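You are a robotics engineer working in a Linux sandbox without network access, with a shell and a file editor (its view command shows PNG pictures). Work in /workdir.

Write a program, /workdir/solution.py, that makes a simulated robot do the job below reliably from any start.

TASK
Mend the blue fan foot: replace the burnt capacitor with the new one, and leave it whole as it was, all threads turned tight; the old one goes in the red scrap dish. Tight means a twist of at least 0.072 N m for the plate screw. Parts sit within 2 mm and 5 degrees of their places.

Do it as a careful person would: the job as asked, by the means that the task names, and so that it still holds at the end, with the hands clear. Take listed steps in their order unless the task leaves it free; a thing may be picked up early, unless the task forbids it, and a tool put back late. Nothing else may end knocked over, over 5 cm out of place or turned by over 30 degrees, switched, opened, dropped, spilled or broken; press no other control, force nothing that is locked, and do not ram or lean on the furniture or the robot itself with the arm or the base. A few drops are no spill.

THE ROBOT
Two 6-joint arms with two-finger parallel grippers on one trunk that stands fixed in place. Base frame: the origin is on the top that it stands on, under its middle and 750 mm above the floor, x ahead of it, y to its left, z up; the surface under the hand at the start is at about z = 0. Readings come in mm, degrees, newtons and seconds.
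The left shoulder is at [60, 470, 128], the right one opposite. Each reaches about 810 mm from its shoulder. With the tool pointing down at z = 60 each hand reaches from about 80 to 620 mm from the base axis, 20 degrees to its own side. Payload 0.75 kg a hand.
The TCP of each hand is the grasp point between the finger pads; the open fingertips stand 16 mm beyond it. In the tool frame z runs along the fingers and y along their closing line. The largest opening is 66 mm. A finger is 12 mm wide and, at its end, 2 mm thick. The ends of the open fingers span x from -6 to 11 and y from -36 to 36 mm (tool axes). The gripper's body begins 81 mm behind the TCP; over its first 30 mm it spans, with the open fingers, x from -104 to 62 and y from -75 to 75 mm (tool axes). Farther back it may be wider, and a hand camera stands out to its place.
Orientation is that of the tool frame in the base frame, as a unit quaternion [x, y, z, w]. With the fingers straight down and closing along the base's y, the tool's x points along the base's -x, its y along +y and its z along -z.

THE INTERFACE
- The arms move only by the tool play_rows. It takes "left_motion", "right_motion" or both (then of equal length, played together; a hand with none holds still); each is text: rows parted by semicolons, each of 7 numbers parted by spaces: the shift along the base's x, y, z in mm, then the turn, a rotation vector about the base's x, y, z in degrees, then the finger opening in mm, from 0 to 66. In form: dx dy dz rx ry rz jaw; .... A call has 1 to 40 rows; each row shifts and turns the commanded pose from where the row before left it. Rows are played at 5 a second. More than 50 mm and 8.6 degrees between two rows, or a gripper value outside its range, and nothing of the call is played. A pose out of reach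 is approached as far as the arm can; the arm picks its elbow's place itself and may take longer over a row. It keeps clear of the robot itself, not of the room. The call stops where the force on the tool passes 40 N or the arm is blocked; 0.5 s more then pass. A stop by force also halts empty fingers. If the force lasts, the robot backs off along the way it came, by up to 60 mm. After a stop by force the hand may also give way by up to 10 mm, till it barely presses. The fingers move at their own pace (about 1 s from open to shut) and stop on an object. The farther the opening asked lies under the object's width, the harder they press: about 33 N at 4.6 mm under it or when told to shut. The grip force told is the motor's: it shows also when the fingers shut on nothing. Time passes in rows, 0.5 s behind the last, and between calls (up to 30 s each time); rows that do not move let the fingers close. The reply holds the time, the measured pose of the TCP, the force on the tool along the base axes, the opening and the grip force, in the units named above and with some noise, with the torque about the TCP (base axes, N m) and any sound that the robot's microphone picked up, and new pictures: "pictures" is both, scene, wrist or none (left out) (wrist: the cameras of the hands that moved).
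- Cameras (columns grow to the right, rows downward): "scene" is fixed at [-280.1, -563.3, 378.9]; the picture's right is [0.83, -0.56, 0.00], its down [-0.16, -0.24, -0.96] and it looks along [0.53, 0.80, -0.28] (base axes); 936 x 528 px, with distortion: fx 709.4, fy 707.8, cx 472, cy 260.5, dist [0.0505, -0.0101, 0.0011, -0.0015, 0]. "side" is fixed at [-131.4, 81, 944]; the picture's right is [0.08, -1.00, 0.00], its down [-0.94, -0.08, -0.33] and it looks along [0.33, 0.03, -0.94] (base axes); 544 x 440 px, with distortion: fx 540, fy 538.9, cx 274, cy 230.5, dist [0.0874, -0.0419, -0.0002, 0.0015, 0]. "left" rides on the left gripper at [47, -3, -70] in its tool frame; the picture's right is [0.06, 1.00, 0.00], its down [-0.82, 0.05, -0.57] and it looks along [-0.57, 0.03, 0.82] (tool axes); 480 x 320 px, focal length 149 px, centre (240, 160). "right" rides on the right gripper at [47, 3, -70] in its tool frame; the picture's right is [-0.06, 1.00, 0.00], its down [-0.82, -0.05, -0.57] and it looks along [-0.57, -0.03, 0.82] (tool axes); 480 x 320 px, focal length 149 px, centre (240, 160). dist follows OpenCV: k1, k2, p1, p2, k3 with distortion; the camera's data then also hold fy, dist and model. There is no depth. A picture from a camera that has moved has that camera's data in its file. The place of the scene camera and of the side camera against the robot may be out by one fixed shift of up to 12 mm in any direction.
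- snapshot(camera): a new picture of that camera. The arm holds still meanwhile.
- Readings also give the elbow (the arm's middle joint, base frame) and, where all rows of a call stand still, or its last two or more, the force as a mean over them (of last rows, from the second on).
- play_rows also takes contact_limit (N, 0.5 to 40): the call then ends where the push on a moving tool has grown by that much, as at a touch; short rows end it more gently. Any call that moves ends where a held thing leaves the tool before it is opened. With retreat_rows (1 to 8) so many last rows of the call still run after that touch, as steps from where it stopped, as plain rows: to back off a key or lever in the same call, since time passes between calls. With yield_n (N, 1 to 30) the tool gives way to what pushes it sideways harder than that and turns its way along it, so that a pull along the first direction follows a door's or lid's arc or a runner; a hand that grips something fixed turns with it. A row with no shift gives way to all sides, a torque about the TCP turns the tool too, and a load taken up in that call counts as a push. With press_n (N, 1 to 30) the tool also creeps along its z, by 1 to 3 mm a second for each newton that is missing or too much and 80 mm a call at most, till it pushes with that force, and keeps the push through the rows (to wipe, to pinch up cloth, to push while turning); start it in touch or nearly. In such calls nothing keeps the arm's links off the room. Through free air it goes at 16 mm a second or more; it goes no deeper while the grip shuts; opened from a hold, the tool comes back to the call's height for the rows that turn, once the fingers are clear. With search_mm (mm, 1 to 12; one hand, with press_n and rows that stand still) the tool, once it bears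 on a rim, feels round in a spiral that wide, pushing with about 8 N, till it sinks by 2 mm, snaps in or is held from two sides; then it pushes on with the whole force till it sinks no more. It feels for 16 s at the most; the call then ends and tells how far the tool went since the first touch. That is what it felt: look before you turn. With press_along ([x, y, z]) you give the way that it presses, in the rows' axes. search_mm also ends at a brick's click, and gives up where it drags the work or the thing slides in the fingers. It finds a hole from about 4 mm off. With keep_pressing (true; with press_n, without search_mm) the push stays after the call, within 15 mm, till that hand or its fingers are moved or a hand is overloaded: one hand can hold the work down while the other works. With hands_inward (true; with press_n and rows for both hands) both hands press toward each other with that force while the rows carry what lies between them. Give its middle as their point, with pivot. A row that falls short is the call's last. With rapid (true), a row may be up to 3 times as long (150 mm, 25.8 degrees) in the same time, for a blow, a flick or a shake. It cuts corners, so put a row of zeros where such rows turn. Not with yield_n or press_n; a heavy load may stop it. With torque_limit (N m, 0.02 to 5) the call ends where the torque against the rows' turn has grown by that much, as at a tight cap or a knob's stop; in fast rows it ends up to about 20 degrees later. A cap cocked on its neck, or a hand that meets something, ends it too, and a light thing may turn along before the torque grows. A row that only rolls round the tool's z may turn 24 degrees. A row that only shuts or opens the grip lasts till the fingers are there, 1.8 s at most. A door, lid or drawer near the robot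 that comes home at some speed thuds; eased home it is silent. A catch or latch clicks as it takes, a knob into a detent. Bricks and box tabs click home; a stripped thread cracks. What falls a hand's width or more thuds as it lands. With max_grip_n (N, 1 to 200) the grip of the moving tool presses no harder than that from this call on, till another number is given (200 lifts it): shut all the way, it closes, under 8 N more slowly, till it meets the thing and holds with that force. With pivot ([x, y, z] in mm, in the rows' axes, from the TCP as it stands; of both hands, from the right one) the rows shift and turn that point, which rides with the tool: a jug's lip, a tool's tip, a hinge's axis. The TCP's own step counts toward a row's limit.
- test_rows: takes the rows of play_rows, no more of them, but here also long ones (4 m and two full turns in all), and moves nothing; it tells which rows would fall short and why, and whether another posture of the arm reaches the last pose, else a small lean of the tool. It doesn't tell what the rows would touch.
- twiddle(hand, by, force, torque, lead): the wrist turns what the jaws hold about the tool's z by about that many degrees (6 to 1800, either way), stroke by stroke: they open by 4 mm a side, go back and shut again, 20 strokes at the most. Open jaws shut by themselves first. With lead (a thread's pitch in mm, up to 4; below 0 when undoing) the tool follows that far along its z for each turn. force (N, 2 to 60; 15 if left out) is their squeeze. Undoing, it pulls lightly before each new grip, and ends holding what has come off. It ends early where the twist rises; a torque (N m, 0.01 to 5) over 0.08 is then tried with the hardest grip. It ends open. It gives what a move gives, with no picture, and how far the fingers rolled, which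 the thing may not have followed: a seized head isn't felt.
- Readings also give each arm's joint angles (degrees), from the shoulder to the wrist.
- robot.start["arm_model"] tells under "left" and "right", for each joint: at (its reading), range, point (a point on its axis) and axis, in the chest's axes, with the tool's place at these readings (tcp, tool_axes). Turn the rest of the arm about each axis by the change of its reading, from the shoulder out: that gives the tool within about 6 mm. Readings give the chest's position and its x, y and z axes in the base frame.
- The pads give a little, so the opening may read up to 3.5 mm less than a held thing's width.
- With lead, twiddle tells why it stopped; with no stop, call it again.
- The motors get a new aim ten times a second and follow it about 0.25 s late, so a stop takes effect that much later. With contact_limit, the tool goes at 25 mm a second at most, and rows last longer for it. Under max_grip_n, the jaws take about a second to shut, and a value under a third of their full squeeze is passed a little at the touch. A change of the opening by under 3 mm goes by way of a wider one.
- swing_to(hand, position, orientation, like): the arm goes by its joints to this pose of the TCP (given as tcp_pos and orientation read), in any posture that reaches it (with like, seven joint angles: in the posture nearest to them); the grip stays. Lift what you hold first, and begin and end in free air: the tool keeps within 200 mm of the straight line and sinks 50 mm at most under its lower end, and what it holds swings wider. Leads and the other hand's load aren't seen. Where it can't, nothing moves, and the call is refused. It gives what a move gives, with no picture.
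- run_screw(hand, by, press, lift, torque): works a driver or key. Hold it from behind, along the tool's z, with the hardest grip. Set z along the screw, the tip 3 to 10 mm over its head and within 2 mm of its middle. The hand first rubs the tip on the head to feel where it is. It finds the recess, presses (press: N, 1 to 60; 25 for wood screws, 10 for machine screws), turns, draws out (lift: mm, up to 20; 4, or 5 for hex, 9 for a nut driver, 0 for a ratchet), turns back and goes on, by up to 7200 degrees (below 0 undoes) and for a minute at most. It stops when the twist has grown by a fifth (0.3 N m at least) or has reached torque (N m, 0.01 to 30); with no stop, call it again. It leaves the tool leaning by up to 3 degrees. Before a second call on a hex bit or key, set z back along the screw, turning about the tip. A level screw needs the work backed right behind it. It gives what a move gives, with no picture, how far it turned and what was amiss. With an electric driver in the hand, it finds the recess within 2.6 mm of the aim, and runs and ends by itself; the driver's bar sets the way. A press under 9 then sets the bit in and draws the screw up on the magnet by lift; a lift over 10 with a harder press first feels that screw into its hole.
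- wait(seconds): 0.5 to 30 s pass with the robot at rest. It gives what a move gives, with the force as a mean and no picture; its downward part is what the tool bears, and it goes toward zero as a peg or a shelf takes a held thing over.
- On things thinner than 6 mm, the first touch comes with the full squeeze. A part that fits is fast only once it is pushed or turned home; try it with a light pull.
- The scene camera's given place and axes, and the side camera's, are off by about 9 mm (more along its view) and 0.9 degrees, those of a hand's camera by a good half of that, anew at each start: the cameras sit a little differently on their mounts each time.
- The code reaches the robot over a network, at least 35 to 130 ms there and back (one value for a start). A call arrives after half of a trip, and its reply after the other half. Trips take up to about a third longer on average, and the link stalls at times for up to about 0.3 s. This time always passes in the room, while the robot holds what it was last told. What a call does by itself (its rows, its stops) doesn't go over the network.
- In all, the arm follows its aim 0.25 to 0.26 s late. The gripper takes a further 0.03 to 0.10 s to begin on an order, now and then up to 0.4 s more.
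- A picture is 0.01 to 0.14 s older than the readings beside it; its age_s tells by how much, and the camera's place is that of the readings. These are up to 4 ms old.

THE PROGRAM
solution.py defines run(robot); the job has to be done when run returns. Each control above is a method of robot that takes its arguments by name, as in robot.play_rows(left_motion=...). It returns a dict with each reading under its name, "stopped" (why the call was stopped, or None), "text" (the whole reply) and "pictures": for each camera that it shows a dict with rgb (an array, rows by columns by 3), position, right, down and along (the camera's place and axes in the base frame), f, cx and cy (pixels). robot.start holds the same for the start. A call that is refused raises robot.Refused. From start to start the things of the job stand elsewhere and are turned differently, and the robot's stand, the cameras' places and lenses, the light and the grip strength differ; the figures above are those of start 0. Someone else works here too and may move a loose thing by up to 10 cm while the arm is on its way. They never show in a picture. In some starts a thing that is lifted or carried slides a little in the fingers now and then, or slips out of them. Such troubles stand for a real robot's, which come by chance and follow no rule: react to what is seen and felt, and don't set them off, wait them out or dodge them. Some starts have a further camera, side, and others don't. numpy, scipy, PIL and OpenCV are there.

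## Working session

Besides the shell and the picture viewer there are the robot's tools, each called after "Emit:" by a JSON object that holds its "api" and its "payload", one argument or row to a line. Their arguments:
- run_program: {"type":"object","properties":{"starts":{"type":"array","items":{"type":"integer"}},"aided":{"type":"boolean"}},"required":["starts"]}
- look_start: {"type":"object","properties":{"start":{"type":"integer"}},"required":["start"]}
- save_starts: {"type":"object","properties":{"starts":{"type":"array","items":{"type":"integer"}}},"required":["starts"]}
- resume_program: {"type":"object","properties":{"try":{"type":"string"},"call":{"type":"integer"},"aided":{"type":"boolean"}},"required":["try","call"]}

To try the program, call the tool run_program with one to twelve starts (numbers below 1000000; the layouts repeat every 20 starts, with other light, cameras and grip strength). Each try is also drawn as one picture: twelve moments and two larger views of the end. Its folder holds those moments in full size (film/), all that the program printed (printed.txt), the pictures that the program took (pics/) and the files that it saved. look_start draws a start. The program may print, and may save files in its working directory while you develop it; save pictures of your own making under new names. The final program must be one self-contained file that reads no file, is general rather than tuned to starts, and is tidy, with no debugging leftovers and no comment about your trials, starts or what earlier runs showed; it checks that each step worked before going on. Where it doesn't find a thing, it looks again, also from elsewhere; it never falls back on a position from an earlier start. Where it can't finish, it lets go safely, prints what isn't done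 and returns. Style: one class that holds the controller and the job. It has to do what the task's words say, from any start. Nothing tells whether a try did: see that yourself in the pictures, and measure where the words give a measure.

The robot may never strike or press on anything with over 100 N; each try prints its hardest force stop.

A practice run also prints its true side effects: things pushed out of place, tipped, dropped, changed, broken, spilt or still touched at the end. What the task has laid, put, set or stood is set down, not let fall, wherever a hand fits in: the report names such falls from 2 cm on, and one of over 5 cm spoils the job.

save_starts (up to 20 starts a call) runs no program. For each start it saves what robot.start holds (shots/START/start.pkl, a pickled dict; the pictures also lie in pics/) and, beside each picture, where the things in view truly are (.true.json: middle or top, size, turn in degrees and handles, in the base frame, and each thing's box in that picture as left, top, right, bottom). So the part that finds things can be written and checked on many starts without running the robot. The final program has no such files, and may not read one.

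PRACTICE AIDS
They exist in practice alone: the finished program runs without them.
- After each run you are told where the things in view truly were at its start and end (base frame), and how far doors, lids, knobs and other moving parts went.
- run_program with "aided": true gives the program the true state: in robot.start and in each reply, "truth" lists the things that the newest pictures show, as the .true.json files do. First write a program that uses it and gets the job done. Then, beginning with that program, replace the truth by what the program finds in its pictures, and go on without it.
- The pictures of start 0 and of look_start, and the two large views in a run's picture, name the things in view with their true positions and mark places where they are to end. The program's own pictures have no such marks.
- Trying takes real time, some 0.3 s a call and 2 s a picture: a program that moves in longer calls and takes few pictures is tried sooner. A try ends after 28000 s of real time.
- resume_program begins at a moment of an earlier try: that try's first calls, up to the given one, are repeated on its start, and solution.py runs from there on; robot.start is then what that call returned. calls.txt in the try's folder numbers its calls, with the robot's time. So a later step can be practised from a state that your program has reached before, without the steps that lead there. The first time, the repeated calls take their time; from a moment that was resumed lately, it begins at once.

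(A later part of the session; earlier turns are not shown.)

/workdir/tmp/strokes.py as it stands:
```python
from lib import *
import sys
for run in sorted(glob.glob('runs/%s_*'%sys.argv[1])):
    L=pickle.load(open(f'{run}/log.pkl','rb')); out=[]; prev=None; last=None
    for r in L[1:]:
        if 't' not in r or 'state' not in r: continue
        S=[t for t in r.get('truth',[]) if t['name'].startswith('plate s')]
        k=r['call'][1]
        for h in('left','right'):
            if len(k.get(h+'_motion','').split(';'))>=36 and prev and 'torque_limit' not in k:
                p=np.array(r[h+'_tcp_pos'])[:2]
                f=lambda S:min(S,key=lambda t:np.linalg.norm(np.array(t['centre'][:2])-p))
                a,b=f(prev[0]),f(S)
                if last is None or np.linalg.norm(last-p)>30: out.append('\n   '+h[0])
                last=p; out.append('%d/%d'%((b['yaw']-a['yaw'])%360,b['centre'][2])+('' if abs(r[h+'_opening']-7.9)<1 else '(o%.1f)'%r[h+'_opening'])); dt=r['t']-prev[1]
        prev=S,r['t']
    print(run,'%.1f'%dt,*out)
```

Emit:
{"api": "run_program", "payload": {
  "starts": [200,201,213,215,218,208,222,223,225,229,234,239],
  "aided": true
}}

```text
start 200: the program ran to its end; ended at 1172 s after 622 calls; force stops 0; side effects: none; picture: runs/034_start200/film.png
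truly, at the start (base frame, mm): bottom plate middle [185.0, 30.0, 55.0], turned -90.0 degrees; new capacitor middle [141.0, -163.0, 21.0], turned 171.0 degrees; plate screw middle [130.0, 85.0, 47.0], turned -90.0 degrees; plate screw middle [240.0, 85.0, 47.0], turned -90.0 degrees; plate screw middle [130.0, -25.0, 47.0], turned -90.0 degrees; plate screw middle [240.0, -25.0, 47.0], turned -90.0 degrees; red scrap dish top [255.0, 215.0, 12.0], turned -90.0 degrees; blue work shorts middle [390.0, -455.0, 29.0], its own corners (two of the hem, then the upper outer ends) [[356.0, -501.0, 2.0], [452.0, -490.0, 1.0], [458.0, -496.0, 35.0], [391.0, -542.0, 1.0]], the middle of its top edge [479.0, -444.0, 55.0], 24% lying open; red scrap dish middle [255.0, 215.0, 17.0], turned -90.0 degrees; cross screwdriver middle [255.0, -175.0, 112.0], turned 173.0 degrees; fan foot leaflet middle [462.0, 77.0, 133.0], turned -86.0 degrees; blue fan foot middle [185.0, 30.0, 30.0], turned -90.0 degrees; repair tray middle [185.0, 30.0, 42.0], turned -90.0 degrees
truly, at the end (base frame, mm): bottom plate middle [185.0, -35.0, 55.0], turned -89.0 degrees; new capacitor middle [186.0, -35.0, 32.0], turned 90.0 degrees; plate screw middle [130.0, 22.0, 52.0], turned 104.0 degrees; plate screw middle [234.0, 21.0, 53.0], turned 12.0 degrees; plate screw middle [132.0, -91.0, 52.0], turned 4.0 degrees; plate screw middle [242.0, -89.0, 52.0], turned 32.0 degrees; burnt capacitor middle [258.0, 149.0, 25.0], turned -89.0 degrees; red scrap dish top [253.0, 154.0, 12.0], turned -89.0 degrees; blue fan foot middle [186.0, -35.0, 30.0], turned -89.0 degrees; repair tray middle [187.0, -36.0, 42.0], turned -89.0 degrees; cross screwdriver middle [260.0, -240.0, 112.0], turned 167.0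 degrees; red scrap dish middle [253.0, 154.0, 17.0], turned -89.0 degrees; fan foot leaflet middle [462.0, 77.0, 133.0], turned -86.0 degrees; blue work shorts middle [390.0, -455.0, 29.0], its own corners (two of the hem, then the upper outer ends) [[356.0, -501.0, 2.0], [452.0, -490.0, 1.0], [458.0, -496.0, 35.0], [391.0, -542.0, 1.0]], the middle of its top edge [479.0, -444.0, 55.0], 24% lying open

start 201: the program ran to its end; ended at 732 s after 305 calls; force stops 0; side effects: none; picture: runs/034_start201/film.png
truly, at the start (base frame, mm): bottom plate middle [185.0, 30.0, 55.0], turned -90.0 degrees; new capacitor middle [323.0, -64.0, 13.0], turned 53.0 degrees; plate screw middle [130.0, 85.0, 47.0], turned -90.0 degrees; plate screw middle [240.0, 85.0, 47.0], turned -90.0 degrees; plate screw middle [130.0, -25.0, 47.0], turned -90.0 degrees; plate screw middle [240.0, -25.0, 47.0], turned -90.0 degrees; red scrap dish top [240.0, 176.0, 12.0], turned 151.0 degrees; cross screwdriver middle [255.0, -175.0, 112.0], turned 173.0 degrees; blue fan foot middle [185.0, 30.0, 30.0], turned -90.0 degrees; repair tray middle [185.0, 30.0, 42.0], turned -90.0 degrees; fan foot leaflet middle [472.0, 103.0, 133.0], turned -89.0 degrees; red scrap dish middle [240.0, 176.0, 17.0], turned 151.0 degrees
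truly, at the end (base frame, mm): bottom plate middle [85.0, 195.0, 20.0], turned -89.0 degrees; new capacitor middle [324.0, -64.0, 13.0], turned 56.0 degrees; plate screw middle [28.0, 249.0, 12.0], turned 0.0 degrees; plate screw middle [138.0, 252.0, 12.0], turned 3.0 degrees; plate screw middle [32.0, 139.0, 12.0], turned 7.0 degrees; plate screw middle [141.0, 142.0, 15.0], turned -15.0 degrees; burnt capacitor middle [238.0, 113.0, 25.0], turned -89.0 degrees; red scrap dish top [238.0, 116.0, 12.0], turned 152.0 degrees; cross screwdriver middle [258.0, -238.0, 112.0], turned 158.0 degrees; red scrap dish middle [238.0, 116.0, 17.0], turned 152.0 degrees; fan foot leaflet middle [472.0, 103.0, 133.0], turned -89.0 degrees; blue fan foot middle [185.0, -35.0, 30.0], turned -89.0 degrees; blue work shorts middle [390.0, -455.0, 29.0], its own corners (two of the hem, then the upper outer ends) [[356.0, -501.0, 2.0], [452.0, -490.0, 1.0], [458.0, -496.0, 35.0], [391.0, -542.0, 1.0]], the middle of its top edge [479.0, -444.0, 55.0], 24% lying open; repair tray middle [185.0, -34.0, 42.0], turned -89.0 degrees

start 213: the program ran to its end; ended at 491 s after 167 calls; force stops 0; side effects: rp screw3 is still touched; picture: runs/034_start213/film.png
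truly, at the start (base frame, mm): bottom plate middle [185.0, 80.0, 55.0], turned -90.0 degrees; new capacitor middle [145.0, 205.0, 21.0], turned -57.0 degrees; plate screw middle [130.0, 135.0, 47.0], turned -90.0 degrees; plate screw middle [240.0, 135.0, 47.0], turned -90.0 degrees; plate screw middle [130.0, 25.0, 47.0], turned -90.0 degrees; plate screw middle [240.0, 25.0, 47.0], turned -90.0 degrees; red scrap dish top [255.0, 265.0, 12.0], turned -90.0 degrees; blue work shorts middle [390.0, -405.0, 29.0], its own corners (two of the hem, then the upper outer ends) [[356.0, -451.0, 2.0], [452.0, -440.0, 1.0], [458.0, -446.0, 35.0], [391.0, -492.0, 1.0]], the middle of its top edge [479.0, -394.0, 55.0], 24% lying open; fan foot leaflet middle [463.0, 240.0, 133.0], turned -99.0 degrees; red scrap dish middle [255.0, 265.0, 17.0], turned -90.0 degrees; cross screwdriver middle [257.0, -125.0, 112.0], turned 176.0 degrees; blue fan foot middle [185.0, 80.0, 30.0], turned -90.0 degrees; repair tray middle [185.0, 80.0, 42.0], turned -90.0 degrees
truly, at the end (base frame, mm): bottom plate middle [188.0, -33.0, 55.0], turned -89.0 degrees; new capacitor middle [144.0, 95.0, 21.0], turned -57.0 degrees; plate screw middle [131.0, 20.0, 52.0], turned -12.0 degrees; plate screw middle [241.0, 22.0, 52.0], turned -22.0 degrees; plate screw middle [133.0, -89.0, 52.0], turned -24.0 degrees; plate screw middle [243.0, -87.0, 52.0], turned -4.0 degrees; red scrap dish top [253.0, 159.0, 12.0], turned -88.0 degrees; blue fan foot middle [187.0, -33.0, 30.0], turned -89.0 degrees; repair tray middle [187.0, -34.0, 42.0], turned -89.0 degrees; cross screwdriver middle [261.0, -238.0, 112.0], turned 164.0 degrees; red scrap dish middle [253.0, 159.0, 17.0], turned -88.0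 degrees; fan foot leaflet middle [463.0, 240.0, 133.0], turned -99.0 degrees; blue work shorts middle [390.0, -405.0, 29.0], its own corners (two of the hem, then the upper outer ends) [[356.0, -451.0, 2.0], [452.0, -440.0, 1.0], [458.0, -446.0, 35.0], [391.0, -492.0, 1.0]], the middle of its top edge [479.0, -394.0, 55.0], 24% lying open

start 215: the program ran to its end; ended at 498 s after 183 calls; force stops 0; side effects: rp plate is still touched; rp screw3 is still touched; picture: runs/034_start215/film.png
truly, at the start (base frame, mm): bottom plate middle [185.0, 30.0, 55.0], turned -90.0 degrees; new capacitor middle [240.0, -94.0, 21.0], turned -45.0 degrees; plate screw middle [130.0, 85.0, 47.0], turned -90.0 degrees; plate screw middle [240.0, 85.0, 47.0], turned -90.0 degrees; plate screw middle [130.0, -25.0, 47.0], turned -90.0 degrees; plate screw middle [240.0, -25.0, 47.0], turned -90.0 degrees; red scrap dish top [216.0, 181.0, 12.0], turned -53.0 degrees; cross screwdriver middle [257.0, -175.0, 112.0], turned 176.0 degrees; blue fan foot middle [185.0, 30.0, 30.0], turned -90.0 degrees; repair tray middle [185.0, 30.0, 42.0], turned -90.0 degrees; fan foot leaflet middle [457.0, 202.0, 133.0], turned -91.0 degrees; red scrap dish middle [216.0, 181.0, 17.0], turned -53.0 degrees
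truly, at the end (base frame, mm): bottom plate middle [186.0, -36.0, 55.0], turned -91.0 degrees; new capacitor middle [242.0, -159.0, 21.0], turned -43.0 degrees; plate screw middle [132.0, 19.0, 52.0], turned -156.0 degrees; plate screw middle [242.0, 17.0, 52.0], turned -68.0 degrees; plate screw middle [130.0, -91.0, 48.0], turned -147.0 degrees; plate screw middle [240.0, -93.0, 52.0], turned 62.0 degrees; red scrap dish top [215.0, 118.0, 12.0], turned -53.0 degrees; blue fan foot middle [186.0, -37.0, 30.0], turned -91.0 degrees; repair tray middle [186.0, -37.0, 42.0], turned -89.0 degrees; cross screwdriver middle [258.0, -242.0, 112.0], turned 163.0 degrees; red scrap dish middle [215.0, 118.0, 17.0], turned -53.0 degrees; fan foot leaflet middle [457.0, 202.0, 133.0], turned -91.0 degrees; blue work shorts middle [390.0, -455.0, 29.0], its own corners (two of the hem, then the upper outer ends) [[356.0, -501.0, 2.0], [452.0, -490.0, 1.0], [458.0, -496.0, 35.0], [391.0, -542.0, 1.0]], the middle of its top edge [479.0, -444.0, 55.0], 24% lying open

start 218: the program ran to its end; ended at 1396 s after 604 calls; force stops 0; side effects: none; picture: runs/034_start218/film.png
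truly, at the start (base frame, mm): bottom plate middle [185.0, -20.0, 55.0], turned -90.0 degrees; new capacitor middle [138.0, -132.0, 21.0], turned -142.0 degrees; plate screw middle [130.0, 35.0, 47.0], turned -90.0 degrees; plate screw middle [240.0, 35.0, 47.0], turned -90.0 degrees; plate screw middle [130.0, -75.0, 47.0], turned -90.0 degrees; plate screw middle [240.0, -75.0, 47.0], turned -90.0 degrees; red scrap dish top [143.0, 126.0, 12.0], turned -99.0 degrees; cross screwdriver middle [255.0, -225.0, 112.0], turned 173.0 degrees; fan foot leaflet middle [470.0, -45.0, 133.0], turned -101.0 degrees; repair tray middle [185.0, -20.0, 42.0], turned -90.0 degrees; blue fan foot middle [185.0, -20.0, 30.0], turned -90.0 degrees; red scrap dish middle [143.0, 126.0, 17.0], turned -99.0 degrees; blue work shorts middle [390.0, -505.0, 29.0], its own corners (two of the hem, then the upper outer ends) [[356.0, -551.0, 2.0], [452.0, -540.0, 1.0], [458.0, -546.0, 35.0], [391.0, -592.0, 1.0]], the middle of its top edge [479.0, -494.0, 55.0], 24% lying open
truly, at the end (base frame, mm): bottom plate middle [181.0, -21.0, 54.0], turned -90.0 degrees; new capacitor middle [182.0, -20.0, 32.0], turned -90.0 degrees; plate screw middle [127.0, 36.0, 47.0], turned -27.0 degrees; plate screw middle [237.0, 34.0, 47.0], turned -4.0 degrees; plate screw middle [126.0, -74.0, 47.0], turned -72.0 degrees; plate screw middle [236.0, -75.0, 47.0], turned 89.0 degrees; burnt capacitor middle [142.0, 121.0, 25.0], turned -90.0 degrees; red scrap dish top [142.0, 127.0, 12.0], turned -100.0 degrees; cross screwdriver middle [250.0, -225.0, 112.0], turned -176.0 degrees; red scrap dish middle [142.0, 127.0, 17.0], turned -100.0 degrees; blue work shorts middle [390.0, -505.0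, 29.0], its own corners (two of the hem, then the upper outer ends) [[356.0, -551.0, 2.0], [452.0, -540.0, 1.0], [458.0, -546.0, 35.0], [391.0, -592.0, 1.0]], the middle of its top edge [479.0, -494.0, 55.0], 24% lying open; repair tray middle [182.0, -21.0, 42.0], turned -91.0 degrees; blue fan foot middle [182.0, -20.0, 30.0], turned -91.0 degrees

start 208: the program ran to its end; ended at 600 s after 229 calls; force stops 0; side effects: none; picture: runs/034_start208/film.png
truly, at the start (base frame, mm): bottom plate middle [185.0, 80.0, 55.0], turned -90.0 degrees; new capacitor middle [183.0, -119.0, 21.0], turned 70.0 degrees; plate screw middle [130.0, 135.0, 47.0], turned -90.0 degrees; plate screw middle [240.0, 135.0, 47.0], turned -90.0 degrees; plate screw middle [130.0, 25.0, 47.0], turned -90.0 degrees; plate screw middle [240.0, 25.0, 47.0], turned -90.0 degrees; red scrap dish top [217.0, 218.0, 12.0], turned 5.0 degrees; blue work shorts middle [390.0, -405.0, 29.0], its own corners (two of the hem, then the upper outer ends) [[356.0, -451.0, 2.0], [452.0, -440.0, 1.0], [458.0, -446.0, 35.0], [391.0, -492.0, 1.0]], the middle of its top edge [479.0, -394.0, 55.0], 24% lying open; red scrap dish middle [217.0, 218.0, 17.0], turned 5.0 degrees; cross screwdriver middle [257.0, -125.0, 112.0], turned 176.0 degrees; fan foot leaflet middle [473.0, 156.0, 133.0], turned -78.0 degrees; blue fan foot middle [185.0, 80.0, 30.0], turned -90.0 degrees
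truly, at the end (base frame, mm): bottom plate middle [187.0, -35.0, 55.0], turned -90.0 degrees; new capacitor middle [187.0, -235.0, 21.0], turned 71.0 degrees; plate screw middle [131.0, 19.0, 52.0], turned 12.0 degrees; plate screw middle [241.0, 20.0, 52.0], turned 7.0 degrees; plate screw middle [132.0, -91.0, 52.0], turned -53.0 degrees; plate screw middle [242.0, -90.0, 52.0], turned 114.0 degrees; red scrap dish top [216.0, 107.0, 12.0], turned 7.0 degrees; blue fan foot middle [187.0, -36.0, 30.0], turned -90.0 degrees; repair tray middle [186.0, -36.0, 42.0], turned -89.0 degrees; red scrap dish middle [216.0, 107.0, 17.0], turned 7.0 degrees; cross screwdriver middle [259.0, -240.0, 112.0], turned 162.0 degrees; fan foot leaflet middle [473.0, 156.0, 133.0], turned -78.0 degrees; blue work shorts middle [390.0, -405.0, 29.0], its own corners (two of the hem, then the upper outer ends) [[356.0, -451.0, 2.0], [452.0, -440.0, 1.0], [458.0, -446.0, 35.0], [391.0, -492.0, 1.0]], the middle of its top edge [479.0, -394.0, 55.0], 24% lying open

start 222: the program ran to its end; ended at 952 s after 403 calls; force stops 0; side effects: none; picture: runs/034_start222/film.png
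truly, at the start (base frame, mm): bottom plate middle [185.0, 30.0, 55.0], turned -90.0 degrees; new capacitor middle [229.0, -117.0, 21.0], turned 30.0 degrees; plate screw middle [130.0, 85.0, 47.0], turned -90.0 degrees; plate screw middle [240.0, 85.0, 47.0], turned -90.0 degrees; plate screw middle [130.0, -25.0, 47.0], turned -90.0 degrees; plate screw middle [240.0, -25.0, 47.0], turned -90.0 degrees; red scrap dish top [126.0, 179.0, 12.0], turned -60.0 degrees; cross screwdriver middle [257.0, -175.0, 112.0], turned 176.0 degrees; fan foot leaflet middle [466.0, 172.0, 133.0], turned -96.0 degrees; blue fan foot middle [185.0, 30.0, 30.0], turned -90.0 degrees; repair tray middle [185.0, 30.0, 42.0], turned -90.0 degrees; red scrap dish middle [126.0, 179.0, 17.0], turned -60.0 degrees
truly, at the end (base frame, mm): bottom plate middle [186.0, -38.0, 55.0], turned -89.0 degrees; new capacitor middle [187.0, -37.0, 32.0], turned 92.0 degrees; plate screw middle [131.0, 17.0, 47.0], turned -66.0 degrees; plate screw middle [241.0, 18.0, 47.0], turned 12.0 degrees; plate screw middle [132.0, -93.0, 52.0], turned -54.0 degrees; plate screw middle [242.0, -92.0, 52.0], turned -6.0 degrees; burnt capacitor middle [121.0, 106.0, 25.0], turned -88.0 degrees; red scrap dish top [125.0, 115.0, 12.0], turned -59.0 degrees; blue fan foot middle [187.0, -37.0, 30.0], turned -89.0 degrees; red scrap dish middle [125.0, 115.0, 17.0], turned -59.0 degrees; repair tray middle [186.0, -37.0, 42.0], turned -89.0 degrees; cross screwdriver middle [259.0, -240.0, 112.0], turned 171.0 degrees; blue work shorts middle [390.0, -455.0, 29.0], its own corners (two of the hem, then the upper outer ends) [[356.0, -501.0, 2.0], [452.0, -490.0, 1.0], [458.0, -496.0, 35.0], [391.0, -542.0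, 1.0]], the middle of its top edge [479.0, -444.0, 55.0], 24% lying open; fan foot leaflet middle [466.0, 172.0, 133.0], turned -96.0 degrees

start 223: the program ran to its end; ended at 738 s after 313 calls; force stops 0; side effects: none; picture: runs/034_start223/film.png
truly, at the start (base frame, mm): bottom plate middle [185.0, 30.0, 55.0], turned -90.0 degrees; new capacitor middle [340.0, -65.0, 13.0], turned 160.0 degrees; plate screw middle [130.0, 85.0, 47.0], turned -90.0 degrees; plate screw middle [240.0, 85.0, 47.0], turned -90.0 degrees; plate screw middle [130.0, -25.0, 47.0], turned -90.0 degrees; plate screw middle [240.0, -25.0, 47.0], turned -90.0 degrees; red scrap dish top [137.0, 180.0, 12.0], turned 98.0 degrees; cross screwdriver middle [255.0, -175.0, 112.0], turned 173.0 degrees; blue fan foot middle [185.0, 30.0, 30.0], turned -90.0 degrees; repair tray middle [185.0, 30.0, 42.0], turned -90.0 degrees; fan foot leaflet middle [466.0, 115.0, 133.0], turned -90.0 degrees; red scrap dish middle [137.0, 180.0, 17.0], turned 98.0 degrees
truly, at the end (base frame, mm): bottom plate middle [276.0, 194.0, 20.0], turned -88.0 degrees; new capacitor middle [340.0, -65.0, 13.0], turned 160.0 degrees; plate screw middle [218.0, 246.0, 12.0], turned 32.0 degrees; plate screw middle [328.0, 250.0, 12.0], turned 0.0 degrees; plate screw middle [224.0, 136.0, 15.0], turned -14.0 degrees; plate screw middle [333.0, 140.0, 12.0], turned -70.0 degrees; burnt capacitor middle [135.0, 112.0, 25.0], turned -88.0 degrees; red scrap dish top [137.0, 114.0, 12.0], turned 99.0 degrees; cross screwdriver middle [260.0, -244.0, 112.0], turned 162.0 degrees; red scrap dish middle [137.0, 114.0, 17.0], turned 99.0 degrees; fan foot leaflet middle [466.0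, 115.0, 133.0], turned -90.0 degrees; blue fan foot middle [187.0, -40.0, 30.0], turned -88.0 degrees; repair tray middle [187.0, -40.0, 42.0], turned -89.0 degrees; blue work shorts middle [390.0, -455.0, 29.0], its own corners (two of the hem, then the upper outer ends) [[356.0, -501.0, 2.0], [452.0, -490.0, 1.0], [458.0, -496.0, 35.0], [391.0, -542.0, 1.0]], the middle of its top edge [479.0, -444.0, 55.0], 24% lying open

start 225: the program ran to its end; ended at 902 s after 425 calls; force stops 0; side effects: none; picture: runs/034_start225/film.png
truly, at the start (base frame, mm): bottom plate middle [185.0, 30.0, 55.0], turned -90.0 degrees; new capacitor middle [320.0, -15.0, 13.0], turned -86.0 degrees; plate screw middle [130.0, 85.0, 47.0], turned -90.0 degrees; plate screw middle [240.0, 85.0, 47.0], turned -90.0 degrees; plate screw middle [130.0, -25.0, 47.0], turned -90.0 degrees; plate screw middle [240.0, -25.0, 47.0], turned -90.0 degrees; red scrap dish top [255.0, 215.0, 12.0], turned -90.0 degrees; cross screwdriver middle [257.0, -175.0, 112.0], turned 176.0 degrees; blue fan foot middle [185.0, 30.0, 30.0], turned -90.0 degrees; repair tray middle [185.0, 30.0, 42.0], turned -90.0 degrees; fan foot leaflet middle [459.0, 144.0, 133.0], turned -86.0 degrees; red scrap dish middle [255.0, 215.0, 17.0], turned -90.0 degrees
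truly, at the end (base frame, mm): bottom plate middle [81.0, 180.0, 20.0], turned -89.0 degrees; new capacitor middle [320.0, -15.0, 13.0], turned -86.0 degrees; plate screw middle [25.0, 233.0, 12.0], turned 4.0 degrees; plate screw middle [135.0, 236.0, 12.0], turned -56.0 degrees; plate screw middle [29.0, 124.0, 12.0], turned -15.0 degrees; plate screw middle [137.0, 126.0, 15.0], turned -41.0 degrees; burnt capacitor middle [246.0, 143.0, 25.0], turned -89.0 degrees; red scrap dish top [251.0, 144.0, 12.0], turned -89.0 degrees; cross screwdriver middle [259.0, -250.0, 112.0], turned 166.0 degrees; red scrap dish middle [251.0, 144.0, 17.0], turned -89.0 degrees; fan foot leaflet middle [459.0, 144.0, 133.0], turned -86.0 degrees; repair tray middle [185.0, -47.0, 42.0], turned -89.0 degrees; blue fan foot middle [184.0, -47.0, 30.0], turned -88.0 degrees; blue work shorts middle [390.0, -455.0, 29.0], its own corners (two of the hem, then the upper outer ends) [[356.0, -501.0, 2.0], [452.0, -490.0, 1.0], [458.0, -496.0, 35.0], [391.0, -542.0, 1.0]], the middle of its top edge [479.0, -444.0, 55.0], 24% lying open

start 229: the program ran to its end; ended at 1028 s after 485 calls; force stops 0; side effects: none; picture: runs/034_start229/film.png
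truly, at the start (base frame, mm): bottom plate middle [185.0, 30.0, 55.0], turned -90.0 degrees; new capacitor middle [138.0, -158.0, 21.0], turned -127.0 degrees; plate screw middle [130.0, 85.0, 47.0], turned -90.0 degrees; plate screw middle [240.0, 85.0, 47.0], turned -90.0 degrees; plate screw middle [130.0, -25.0, 47.0], turned -90.0 degrees; plate screw middle [240.0, -25.0, 47.0], turned -90.0 degrees; red scrap dish top [255.0, 215.0, 12.0], turned -90.0 degrees; blue work shorts middle [390.0, -455.0, 29.0], its own corners (two of the hem, then the upper outer ends) [[356.0, -501.0, 2.0], [452.0, -490.0, 1.0], [458.0, -496.0, 35.0], [391.0, -542.0, 1.0]], the middle of its top edge [479.0, -444.0, 55.0], 24% lying open; red scrap dish middle [255.0, 215.0, 17.0], turned -90.0 degrees; cross screwdriver middle [257.0, -175.0, 112.0], turned 176.0 degrees; fan foot leaflet middle [452.0, 54.0, 133.0], turned -81.0 degrees; blue fan foot middle [185.0, 30.0, 30.0], turned -90.0 degrees; repair tray middle [185.0, 30.0, 42.0], turned -90.0 degrees
truly, at the end (base frame, mm): bottom plate middle [187.0, -38.0, 55.0], turned -89.0 degrees; new capacitor middle [188.0, -37.0, 32.0], turned -90.0 degrees; plate screw middle [129.0, 8.0, 53.0], turned -177.0 degrees; plate screw middle [242.0, 19.0, 47.0], turned -8.0 degrees; plate screw middle [134.0, -93.0, 52.0], turned -52.0 degrees; plate screw middle [245.0, -95.0, 52.0], turned 25.0 degrees; burnt capacitor middle [254.0, 148.0, 25.0], turned -89.0 degrees; red scrap dish top [255.0, 152.0, 12.0], turned -89.0 degrees; blue fan foot middle [188.0, -37.0, 30.0], turned -89.0 degrees; repair tray middle [187.0, -38.0, 42.0], turned -89.0 degrees; cross screwdriver middle [261.0, -242.0, 112.0], turned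 176.0 degrees; red scrap dish middle [255.0, 152.0, 17.0], turned -89.0 degrees; fan foot leaflet middle [452.0, 54.0, 133.0], turned -81.0 degrees; blue work shorts middle [390.0, -455.0, 29.0], its own corners (two of the hem, then the upper outer ends) [[356.0, -501.0, 2.0], [452.0, -490.0, 1.0], [458.0, -496.0, 35.0], [391.0, -542.0, 1.0]], the middle of its top edge [479.0, -444.0, 55.0], 24% lying open

start 234: the program ran to its end; ended at 1399 s after 617 calls; force stops 0; side effects: none; picture: runs/034_start234/film.png
truly, at the start (base frame, mm): bottom plate middle [185.0, 80.0, 55.0], turned -90.0 degrees; new capacitor middle [334.0, 88.0, 13.0], turned -44.0 degrees; plate screw middle [130.0, 135.0, 47.0], turned -90.0 degrees; plate screw middle [240.0, 135.0, 47.0], turned -90.0 degrees; plate screw middle [130.0, 25.0, 47.0], turned -90.0 degrees; plate screw middle [240.0, 25.0, 47.0], turned -90.0 degrees; red scrap dish top [255.0, 265.0, 12.0], turned -90.0 degrees; blue work shorts middle [390.0, -405.0, 29.0], its own corners (two of the hem, then the upper outer ends) [[356.0, -451.0, 2.0], [452.0, -440.0, 1.0], [458.0, -446.0, 35.0], [391.0, -492.0, 1.0]], the middle of its top edge [479.0, -394.0, 55.0], 24% lying open; red scrap dish middle [255.0, 265.0, 17.0], turned -90.0 degrees; cross screwdriver middle [257.0, -125.0, 112.0], turned 176.0 degrees; fan foot leaflet middle [477.0, 118.0, 133.0], turned -90.0 degrees; blue fan foot middle [185.0, 80.0, 30.0], turned -90.0 degrees; repair tray middle [185.0, 80.0, 42.0], turned -90.0 degrees
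truly, at the end (base frame, mm): bottom plate middle [183.0, 80.0, 54.0], turned -91.0 degrees; new capacitor middle [182.0, 81.0, 32.0], turned 89.0 degrees; plate screw middle [128.0, 137.0, 47.0], turned 24.0 degrees; plate screw middle [238.0, 135.0, 47.0], turned -5.0 degrees; plate screw middle [126.0, 27.0, 47.0], turned -61.0 degrees; plate screw middle [236.0, 25.0, 47.0], turned -29.0 degrees; burnt capacitor middle [258.0, 263.0, 25.0], turned -91.0 degrees; red scrap dish top [257.0, 267.0, 12.0], turned -91.0 degrees; cross screwdriver middle [250.0, -123.0, 112.0], turned 180.0 degrees; red scrap dish middle [257.0, 267.0, 17.0], turned -91.0 degrees; blue work shorts middle [390.0, -405.0, 29.0], its own corners (two of the hem, then the upper outer ends) [[356.0, -451.0, 2.0], [452.0, -440.0, 1.0], [458.0, -446.0, 35.0], [391.0, -492.0, 1.0]], the middle of its top edge [479.0, -394.0, 55.0], 24% lying open; blue fan foot middle [182.0, 81.0, 30.0], turned -91.0 degrees; repair tray middle [183.0, 81.0, 42.0], turned -91.0 degrees; fan foot leaflet middle [477.0, 118.0, 133.0], turned -90.0 degrees

start 239: the program ran to its end; ended at 954 s after 397 calls; force stops 0; side effects: none; picture: runs/034_start239/film.png
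truly, at the start (base frame, mm): bottom plate middle [185.0, 30.0, 55.0], turned -90.0 degrees; new capacitor middle [200.0, 139.0, 21.0], turned -20.0 degrees; plate screw middle [130.0, 85.0, 47.0], turned -90.0 degrees; plate screw middle [240.0, 85.0, 47.0], turned -90.0 degrees; plate screw middle [130.0, -25.0, 47.0], turned -90.0 degrees; plate screw middle [240.0, -25.0, 47.0], turned -90.0 degrees; red scrap dish top [255.0, 215.0, 12.0], turned -90.0 degrees; cross screwdriver middle [257.0, -175.0, 112.0], turned 176.0 degrees; fan foot leaflet middle [471.0, -4.0, 133.0], turned -102.0 degrees; blue fan foot middle [185.0, 30.0, 30.0], turned -90.0 degrees; repair tray middle [185.0, 30.0, 42.0], turned -90.0 degrees; red scrap dish middle [255.0, 215.0, 17.0], turned -90.0 degrees
truly, at the end (base frame, mm): bottom plate middle [185.0, -34.0, 55.0], turned -89.0 degrees; new capacitor middle [185.0, -33.0, 32.0], turned -89.0 degrees; plate screw middle [130.0, 21.0, 47.0], turned -4.0 degrees; plate screw middle [240.0, 23.0, 47.0], turned -6.0 degrees; plate screw middle [131.0, -89.0, 52.0], turned -53.0 degrees; plate screw middle [241.0, -87.0, 52.0], turned 17.0 degrees; burnt capacitor middle [253.0, 155.0, 25.0], turned -89.0 degrees; red scrap dish top [253.0, 157.0, 12.0], turned -89.0 degrees; blue fan foot middle [185.0, -33.0, 30.0], turned -89.0 degrees; repair tray middle [185.0, -32.0, 42.0], turned -89.0 degrees; red scrap dish middle [253.0, 157.0, 17.0], turned -89.0 degrees; cross screwdriver middle [259.0, -236.0, 112.0], turned 176.0 degrees; fan foot leaflet middle [471.0, -4.0, 133.0], turned -102.0 degrees; blue work shorts middle [390.0, -455.0, 29.0], its own corners (two of the hem, then the upper outer ends) [[356.0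, -501.0, 2.0], [452.0, -490.0, 1.0], [458.0, -496.0, 35.0], [391.0, -542.0, 1.0]], the middle of its top edge [479.0, -444.0, 55.0], 24% lying open
```

```bash
cd /workdir; for d in runs/034_*; do echo "== $d $(grep DONE $d/dbg.txt | tail -1 | cut -c1-40) $(grep FAIL $d/dbg.txt | cut -c1-330)"; done; ./py tmp/strokes.py 034 | sed 's#/[0-9]*##g' | tr -d '\n' | sed 's/runs/\nruns/g; s/    / |/g'
```

```text
== runs/034_start200 #551 DONE put_plate_back 1049.6 bottom   FAIL pinch_screw:801 < spin_screws:812 < run_screws_in:1150 < main:1224 RuntimeError: a screw's head can't be gripped
== runs/034_start201 #252 DONE scrap_old_capacitor 643.6 bott FAIL pick_capacitor:1019 < fit_new_capacitor:1022 < main:1224 RuntimeError: the new capacitor isn't found
== runs/034_start208 #171 DONE undo_screws 510.1 bottom  187  FAIL require:43 < play:380 < spin_screws:817 < take_plate_off:861 < main:1224 RuntimeError: the left arm was stopped: stopped in row 8 (left hand): the held thing left the tool; the commanded pose is now the measured one
== runs/034_start213 #44 DONE get_ready 67.8 bottom  186 -36  FAIL require:43 < play:380 < spin_screws:817 < undo_screws:1146 < main:1224 RuntimeError: the right arm was stopped: stopped in row 27 (right hand): the held thing left the tool; the commanded pose is now the measured one
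== runs/034_start215 #42 DONE get_ready 65.8 bottom  186 -38  FAIL require:43 < play:380 < spin_screws:817 < undo_screws:1146 < main:1224 RuntimeError: the right arm was stopped: stopped in row 4 (right hand): the held thing left the tool; the commanded pose is now the measured one
== runs/034_start218 #604 DONE tidy_up 1395.7 bottom  181 -21 
== runs/034_start222 #355 DONE put_plate_back 772.6 bottom  1 FAIL require:43 < play:380 < spin_screws:817 < run_screws_in:1150 < main:1224 RuntimeError: the left arm was stopped: stopped in row 28 (left hand): the held thing left the tool; the commanded pose is now the measured one
== runs/034_start223 #274 DONE scrap_old_capacitor 672.9 bott FAIL pick_capacitor:1019 < fit_new_capacitor:1022 < main:1224 RuntimeError: the new capacitor isn't found
== runs/034_start225 #291 DONE scrap_old_capacitor 683.8 bott FAIL pick_capacitor:1019 < fit_new_capacitor:1022 < main:1224 RuntimeError: the new capacitor isn't found
== runs/034_start229 #397 DONE put_plate_back 820.1 bottom  1 FAIL pinch_screw:801 < spin_screws:812 < run_screws_in:1150 < main:1224 RuntimeError: a screw's head can't be gripped
== runs/034_start234 #617 DONE tidy_up 1399.1 bottom  183 80  
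== runs/034_start239 #348 DONE put_plate_back 776.5 bottom  1 FAIL require:43 < play:380 < spin_screws:817 < run_screws_in:1150 < main:1224 RuntimeError: the left arm was stopped: stopped in row 8 (left hand): the held thing left the tool; the commanded pose is now the measured one

runs_start200 9.6 |l 358 2 19 12 17 15 14 17 |l 16 15 16 15 17 17 35 33 |r 301 269 281 307 2 16 7 14 |r 11 13 13 9 15 13 11 3
runs_start201 9.5 |l 6 7 16 15 12 10 15 15 |l 1 15 15 14 15 16 1 13 |r 359 6 3 12 12 15 18 7 |r 4 7 10 11 12 13 14 27
runs_start208 2.1 |l 11 15 14 15 14 9 12 14 |l 9 14 11 14 10 17 12 10 |r 9 8 14 10 2 9 14 136 |r 341 359 6 7 13 0 12 16 |l 0 0 357(o0.0)
runs_start213 6.3 |l 353 7 6 16 13 16 8 9 |l 350 350 7 13 9 10 30 29 |r 4 0 5 13 12 17 12 21 |r 11 12 13 11 15 333 30(o0.0)
runs_start215 1.4 |l 318 328 14 20 16 16 17 17 |l 304 301 333 357 6 18 27 28 |r 306 353 314 7 356 8 255 3 |r 296(o0.0) 32(o0.0) 23 317(o0.0)
runs_start218 9.5 |l 15 16 15 15 15 14 13 17 |l 13 16 13 15 12 11 8 9 |r 303 286 298 280 348 353 338 165 |r 9 11 13 11 15 13 14 342 |l 353 27 10 358 355 352 323 |l 352 351 348 348 348 36 351 |r 359 348 346 346 354 31 354 |r 4 351 346 349 350 20 356
runs_start222 6.4 |l 12 17 16 11 13 25 15 14 |l 319 8 8 12 15 18 13 14 |r 3 7 10 13 10 16 10 12 |r 359 0 0 2 10 15 11 14 |l 28 31 357 359 352 346 304 |l 348 356 350 348 348 31 355(o0.0)
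runs_start223 9.4 |l 177 168 166(o0.0) 325 326 340 9 24 |l 14 11 14 13 14 12 22 11 |r 350 343 1 1 9 11 9 16 |r 7 2 358 13 16 8 16 18
runs_start225 9.4 |l 263(o0.0) 266(o0.0) 238 344(o0.0) 350 13 12 14 |l 354 2 13 15 18 16 17 18 |r 349 355 16 14 12 9 6 7 |r 10 9 12 11 11 7 7 4
runs_start229 9.4 |l 14 14 16 16 16 14 6 7 |l 329 331 326 355 6 17 12 27 |r 17 12 13 15 11 12 17 19 |r 351 352 356 11 15 10 15 21 |l 86 54 63 356 12 7 121
runs_start234 9.4 |l 7 19 17 17 18 12 19 14 |l 18 15 15 11 16 12 29 26 |r 11 11 12 14 10 15 16 8 |r 5 5 3 15 11 11 8 7 |l 346 347 347 345 347 51 353 |l 3 10 345 352 352 8 350 |r 347 345 345 347 346 55 358 |r 340 345 345 345 347 63 354
runs_start239 2.2 |l 352 8 14 16 16 17 16 11 |l 0 13 15 14 12 21 14 16 |r 15 13 4 7 11 18 17 18 |r 338 346 5 10 10 11 16 18 |l 26 52 20 17 350 358 241 |l 10 359 353 348 352 13 348(o0.0)
```

```bash
cd /workdir && for d in runs/034_*; do echo "$(echo $d | cut -c15-) $(grep -E "weight| rim | dish " $d/dbg.txt | cut -c1-28 | tr '\n' ' ') | $(grep level $d/dbg.txt | awk '{printf "%.1f(%s %s) ",$3,$8,$10}')"; done; sed -n '/DONE fit_new/,/DONE put_plate/p' runs/034_start200/dbg.txt | cut -c1-250 | head -12;  sed -n '/DONE fit_new/,/DONE put_plate/p' runs/034_start229/dbg.txt | cut -c1-250; for d in runs/034_*; do grep "DONE put_plate" $d/dbg.txt | grep -o "plate s[^|]*" | awk '{printf "%s %s, ",$5,$7}'; echo $d; done
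```

```text
200 weight [-1.20  4.10 -3.10] b #193 rim 0.49131525 #237 dish 20 1.0  | 64.3(55 t0) 66.0(56 t2) 66.7(56 t2) 72.0(62 t6) 64.4(55 t0) 
201 weight [-0.40  2.90 -2.90] b #194 rim 0.5140055 #237 dish 20 1.0  | 66.9(55 t0) 
208 weight [-1.50  5.30 -4.80] b  | 66.4(55 t0) 
213  | 64.3(55 t0) 
215  | 67.4(55 t0) 
218 weight [-0.60  3.60 -3.10] b #191 rim 0.45902336 #236 dish 21 1.0  | 65.4(55 t0) 65.4(55 t0) 
222 weight [-0.10  2.20 -3.30] b #191 rim 0.55630267 #236 dish 24 1.0  | 65.2(55 t0) 65.2(55 t0) 
223 weight [-1.40  4.40 -3.40] b #214 rim 0.48281646 #261 dish 24 1.0  | 65.0(55 t0) 
225 weight [-1.50  4.70 -3.00] b #231 rim 0.48775348 #277 dish 22 1.0  | 64.7(55 t0) 
229 weight [ 0.00  2.60 -2.90] b #189 rim 0.46575087 #236 dish 24 1.0  | 69.5(55 t0) 71.9(55 t0) 69.8(55 t0) 
234 weight [-1.10  2.80 -3.20] b #201 rim 0.5869853 #247 dish 24 1.0  | 66.9(55 t0) 66.7(55 t0) 
239 weight [-1.60  3.60 -3.50] b #194 rim 0.53310645 #238 dish 24 1.0  | 64.6(55 t0) 64.5(55 t0) 
#330 DONE fit_new_capacitor 769.9 bottom  85 192 20 y-88 t0 | new cap 186 -38 32 y91 t0 | plate s 138 248 12 y4 t0 | plate s 33 135 12 y-8 t0 | plate s 141 138 15 y24 t31 | burnt c 258 147 25 y-89 t0 | blue fa 186 -38 30 y-89 t0
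#334 look left 0.97 [ 0.27  0.60  0.20  0.01  0.01 -0.36]
rest plate 0.87 [-94.73 233.21  15.45   0.15   0.21   0.60]
#357 load 0.66 [ 0.23 -0.24 -3.33  1.61 -0.07  1.21]
#359 load 0.71 [ 0.44 -0.12  0.21 -0.70 -0.85  0.00]
#384 level 66.00741730537533 64.29080025472473 bottom  186 -39 56 y-87 t2
#386 look left 0.83 [-1.09 -1.30 -0.26  0.90 -0.49 -0.14]
#408 load 0.69 [-1.29  0.15 -0.87  0.57 -0.53 -0.40]
#410 load 0.78 [-0.12  0.12  0.03  0.06  0.03 -0.05]
#434 level 66.69884754540061 64.29080025472473 bottom  186 -37 56 y-89 t2
#436 look left 0.86 [-1.71 -0.86  0.06 -0.04 -0.19  0.64]
#457 load 0.68 [ 0.18  0.04 -1.08  0.32  0.59  0.26]
#300 DONE fit_new_capacitor 695.5 bottom  84 188 20 y-88 t0 | new cap 186 -41 32 y-89 t0 | plate s 26 241 12 y-126 t0 | plate s 137 243 12 y14 t0 | plate s 31 131 12 y-39 t0 | plate s 140 134 15 y21 t31 | burnt c 254 147 25 y-89 t0 | blue fa 186 -41 
#304 look left 0.97 [ 0.46  0.05 -0.02  0.01 -0.11 -0.19]
rest plate 0.85 [-95.14 231.90  15.44   0.08   0.16  -0.48]
#327 load 0.77 [-0.29  0.10 -0.34  0.14  0.21  0.11]
#329 load 0.85 [ 0.02  0.22 -0.03  0.23  0.09 -0.10]
#349 level 71.8961311022241 69.51009037841385 bottom  185 -40 55 y-88 t0
#351 look left 0.89 [ 0.04 -0.22 -0.12 -0.14  0.11  0.05]
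#370 load 0.55 [ 0.11  0.02 -1.29  0.29  0.06 -0.04]
#372 load 0.48 [-0.22 -0.24  1.36 -1.12  0.28  1.08]
#396 level 69.7875797898501 69.51009037841385 bottom  187 -41 55 y-88 t0
#397 DONE put_plate_back 820.1 bottom  187 -41 55 y-88 t0 | new cap 187 -41 32 y-89 t0 | plate s 131 9 52 y-150 t61 | plate s 240 16 52 y12 t0 | plate s 133 -97 52 y-52 t0 | burnt c 254 147 25 y-89 t0 | blue fa 187 -41 30 y-89 t0
53 t62, 52 t62, 52 t0, runs/034_start200
runs/034_start201
runs/034_start208
runs/034_start213
runs/034_start215
52 t0, 52 t0, 52 t0, runs/034_start218
52 t0, 52 t0, 52 t0, 52 t0, runs/034_start222
runs/034_start223
runs/034_start225
52 t61, 52 t0, 52 t0, runs/034_start229
52 t0, 52 t0, 52 t0, 52 t0, runs/034_start234
52 t0, 52 t0, 52 t0, 52 t0, runs/034_start239
```

```bash
cd /workdir && for s in 201 223 225; do echo == $s; sed -n '/DONE scrap/,/FAIL/p' runs/034_start$s/dbg.txt | grep -v DONE | head -17 | sed 's/  */ /g; s/-\?0.00 //g' | cut -c1-100; done; grep -h tighten runs/034_*/dbg.txt | grep -v DONE; grep -h -E "^(peck|above|plan)" runs/034_start2{00,18,22,29,34,39}/dbg.txt
```

```text
== 201
#254 spot 0.9 [-93.64 85.00 20.50 108.00]
#256 spot 3.2 [137.93 -31.08 12.50 54.00]
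 fit 0.89 [139.13 -31.50 12.57 53.90] new cap 324 -64 13 y56 t0
plan right 15.0 [ 0.00]
#260 spot 5.8 [138.58 -34.81 12.50 54.00]
 fit 0.94 [139.03 -33.82 12.05 -0.01 0.01 54.32] new cap 324 -64 13 y56 t0
#262 spot 0.0 False
#264 spot 0.0 False
#266 spot 5.4 [138.04 -35.72 12.50 54.00]
 fit 1.00 [138.71 -33.98 12.42 0.01 54.82] new cap 324 -64 13 y56 t0
plan right 15.0 [ 0.00]
#268 spot 6.0 [138.71 -33.98 12.50 54.00]
 fit 0.91 [139.05 -33.75 11.98 -0.01 0.01 53.75] new cap 324 -64 13 y56 t0
#270 spot 0.0 False
#274 spot 0.0 False
#276 spot 0.0 False
#278 spot 0.9 [-93.64 85.00 20.50 108.00]
== 223
#276 spot 0.9 [-46.52 105.04 20.50 18.00]
#278 spot 4.4 [152.19 -29.45 12.50 162.00]
 fit 0.88 [151.64 -30.17 12.51 158.62] new cap 340 -65 13 y160 t0
plan right 15.0 [ 0.00]
#282 spot 3.3 [150.96 -31.51 12.50 153.00]
 fit 0.82 [152.28 -31.64 12.43 157.99] new cap 340 -65 13 y160 t0
#284 spot 0.0 False
#286 spot 0.0 False
#288 spot 2.0 [218.24 -18.59 12.50 36.00]
 fit 0.50 [218.37 -19.80 12.49 31.55] new cap 340 -65 13 y160 t0
#290 spot 0.0 False
#292 spot 0.0 False
#294 spot 0.6 [-46.52 105.04 20.50 18.00]
#296 spot 4.5 [151.73 -30.88 12.50 162.00]
 fit 0.93 [152.16 -31.34 12.51 158.13] new cap 340 -65 13 y160 t0
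plan right 15.0 [ 0.00]
#300 spot 2.7 [152.16 -31.34 12.50 153.00]
== 225
#293 spot 3.4 [133.00 31.00 12.50 90.00]
 fit 0.90 [134.08 28.73 12.58 90.84] new cap 320 -15 13 y-86 t0
plan right 15.0 [ 0.00]
#297 spot 4.3 [138.76 27.95 12.50 99.00]
 fit 0.74 [137.38 28.39 12.26 -0.01 0.01 95.61] new cap 320 -15 13 y-86 t0
#299 spot 4.3 [134.18 27.37 12.50 81.00]
 fit 0.95 [136.79 28.34 11.67 -0.02 0.02 91.58] new cap 320 -15 13 y-86 t0
#316 spot 4.5 [137.00 28.50 12.50 90.00]
 fit 0.62 [135.89 28.89 12.57 95.20] new cap 320 -15 13 y-86 t0
plan left 15.0 [ 0.00]
#318 spot 2.8 [134.18 30.13 12.50 99.00]
 fit 0.96 [136.60 29.88 12.43 92.65] new cap 320 -15 13 y-86 t0
#320 spot 4.0 [135.17 29.42 12.50 108.00]
 fit 0.53 [135.87 29.86 12.39 100.48] new cap 320 -15 13 y-86 t0
#337 spot 0.0 False
#339 spot 3.7 [134.50 25.50 12.50 90.00]
 fit 0.71 [133.13 27.20 12.55 -0.01 88.85] new cap 320 -15 13 y-86 t0
#484 tighten [ 55.00 -55.00] [ 0.17  0.56 51.52] [-0.28 -1.91 50.38] True 69
#501 tighten [-55.00  55.00] [ 0.66 -1.12 51.57] [ 0.74 -1.32 51.26] True 7
#518 tighten [55.00 55.00] [ 0.54 -0.90 50.85] [-0.81 -1.45 50.52] True 71
#537 tighten [-55.00 -55.00] [ 1.17 -0.41 51.31] [ 0.12 -0.69 50.63] True 50
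#485 tighten [ 55.00 -55.00] [ 0.84 -0.98 53.63] [-1.49 -2.95 53.12] False 180
#503 tighten [ 55.00 -55.00] [-0.24  0.20 51.28] [-1.27 -0.22 50.39] True 96
#519 tighten [-55.00  55.00] [ 0.25  0.70 51.22] [ 0.90  0.39 50.44] True 43
#535 tighten [55.00 55.00] [ 0.14  1.12 50.96] [-1.21 -1.44 49.89] True 69
#552 tighten [-55.00 -55.00] [ 0.52 -1.21 51.92] [-0.57 -1.59 50.73] True 38
plan right 15.0 [ 0.00 -0.00  0.00]
plan right 15.0 [ 0.00 -0.00  0.00]
plan right 15.0 [ 0.00 -0.00  0.00]
above [-0.04  0.06 44.71] new cap 186 -39 48 y91 t0 | blue fa 186 -38 30 y-88 t0
peck 12.6 [ 0.23  1.38 28.34] new cap 186 -38 32 y91 t0 | blue fa 186 -38 30 y-88 t0
plan right 15.0 [  0.00 -30.00   0.00]
above [ 0.68 -0.07 44.63] new cap 187 -40 46 y-89 t2 | blue fa 186 -37 30 y-89 t0
peck 14.3 [ 0.03  2.01 30.44] new cap 186 -38 32 y-89 t3 | blue fa 186 -37 30 y-89 t0
plan right 37.0 [90.00 15.00  0.00]
above [-0.22 -0.03 44.36] new cap 187 -41 44 y93 t1 | blue fa 186 -41 30 y-88 t0
peck 12.7 [-1.12  0.24 31.82] new cap 186 -41 32 y93 t1 | blue fa 186 -41 30 y-88 t0
plan right 15.0 [ 0.00 -0.00  0.00]
above [-0.21  0.24 44.09] new cap 186 -41 46 y-88 t1 | blue fa 186 -41 30 y-88 t0
peck 16.799999999999997 [ 0.02  0.27 30.10] new cap 186 -41 32 y-89 t0 | blue fa 186 -41 30 y-88 t0
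plan left 15.0 [ 0.00 -0.00  0.00]
above [-0.06  0.26 44.53] new cap 186 -36 48 y92 t1 | blue fa 186 -37 30 y-89 t0
peck 16.1 [-0.30 -0.57 28.27] new cap 186 -37 32 y92 t0 | blue fa 186 -37 30 y-89 t0
plan left 37.0 [-90.00  15.00   0.00]
above [-0.19  0.49 44.36] new cap 184 -36 47 y-88 t0 | blue fa 185 -36 30 y-88 t0
peck 16.0 [ 0.96  0.54 29.08] new cap 185 -36 32 y-88 t1 | blue fa 185 -36 30 y-88 t0
```

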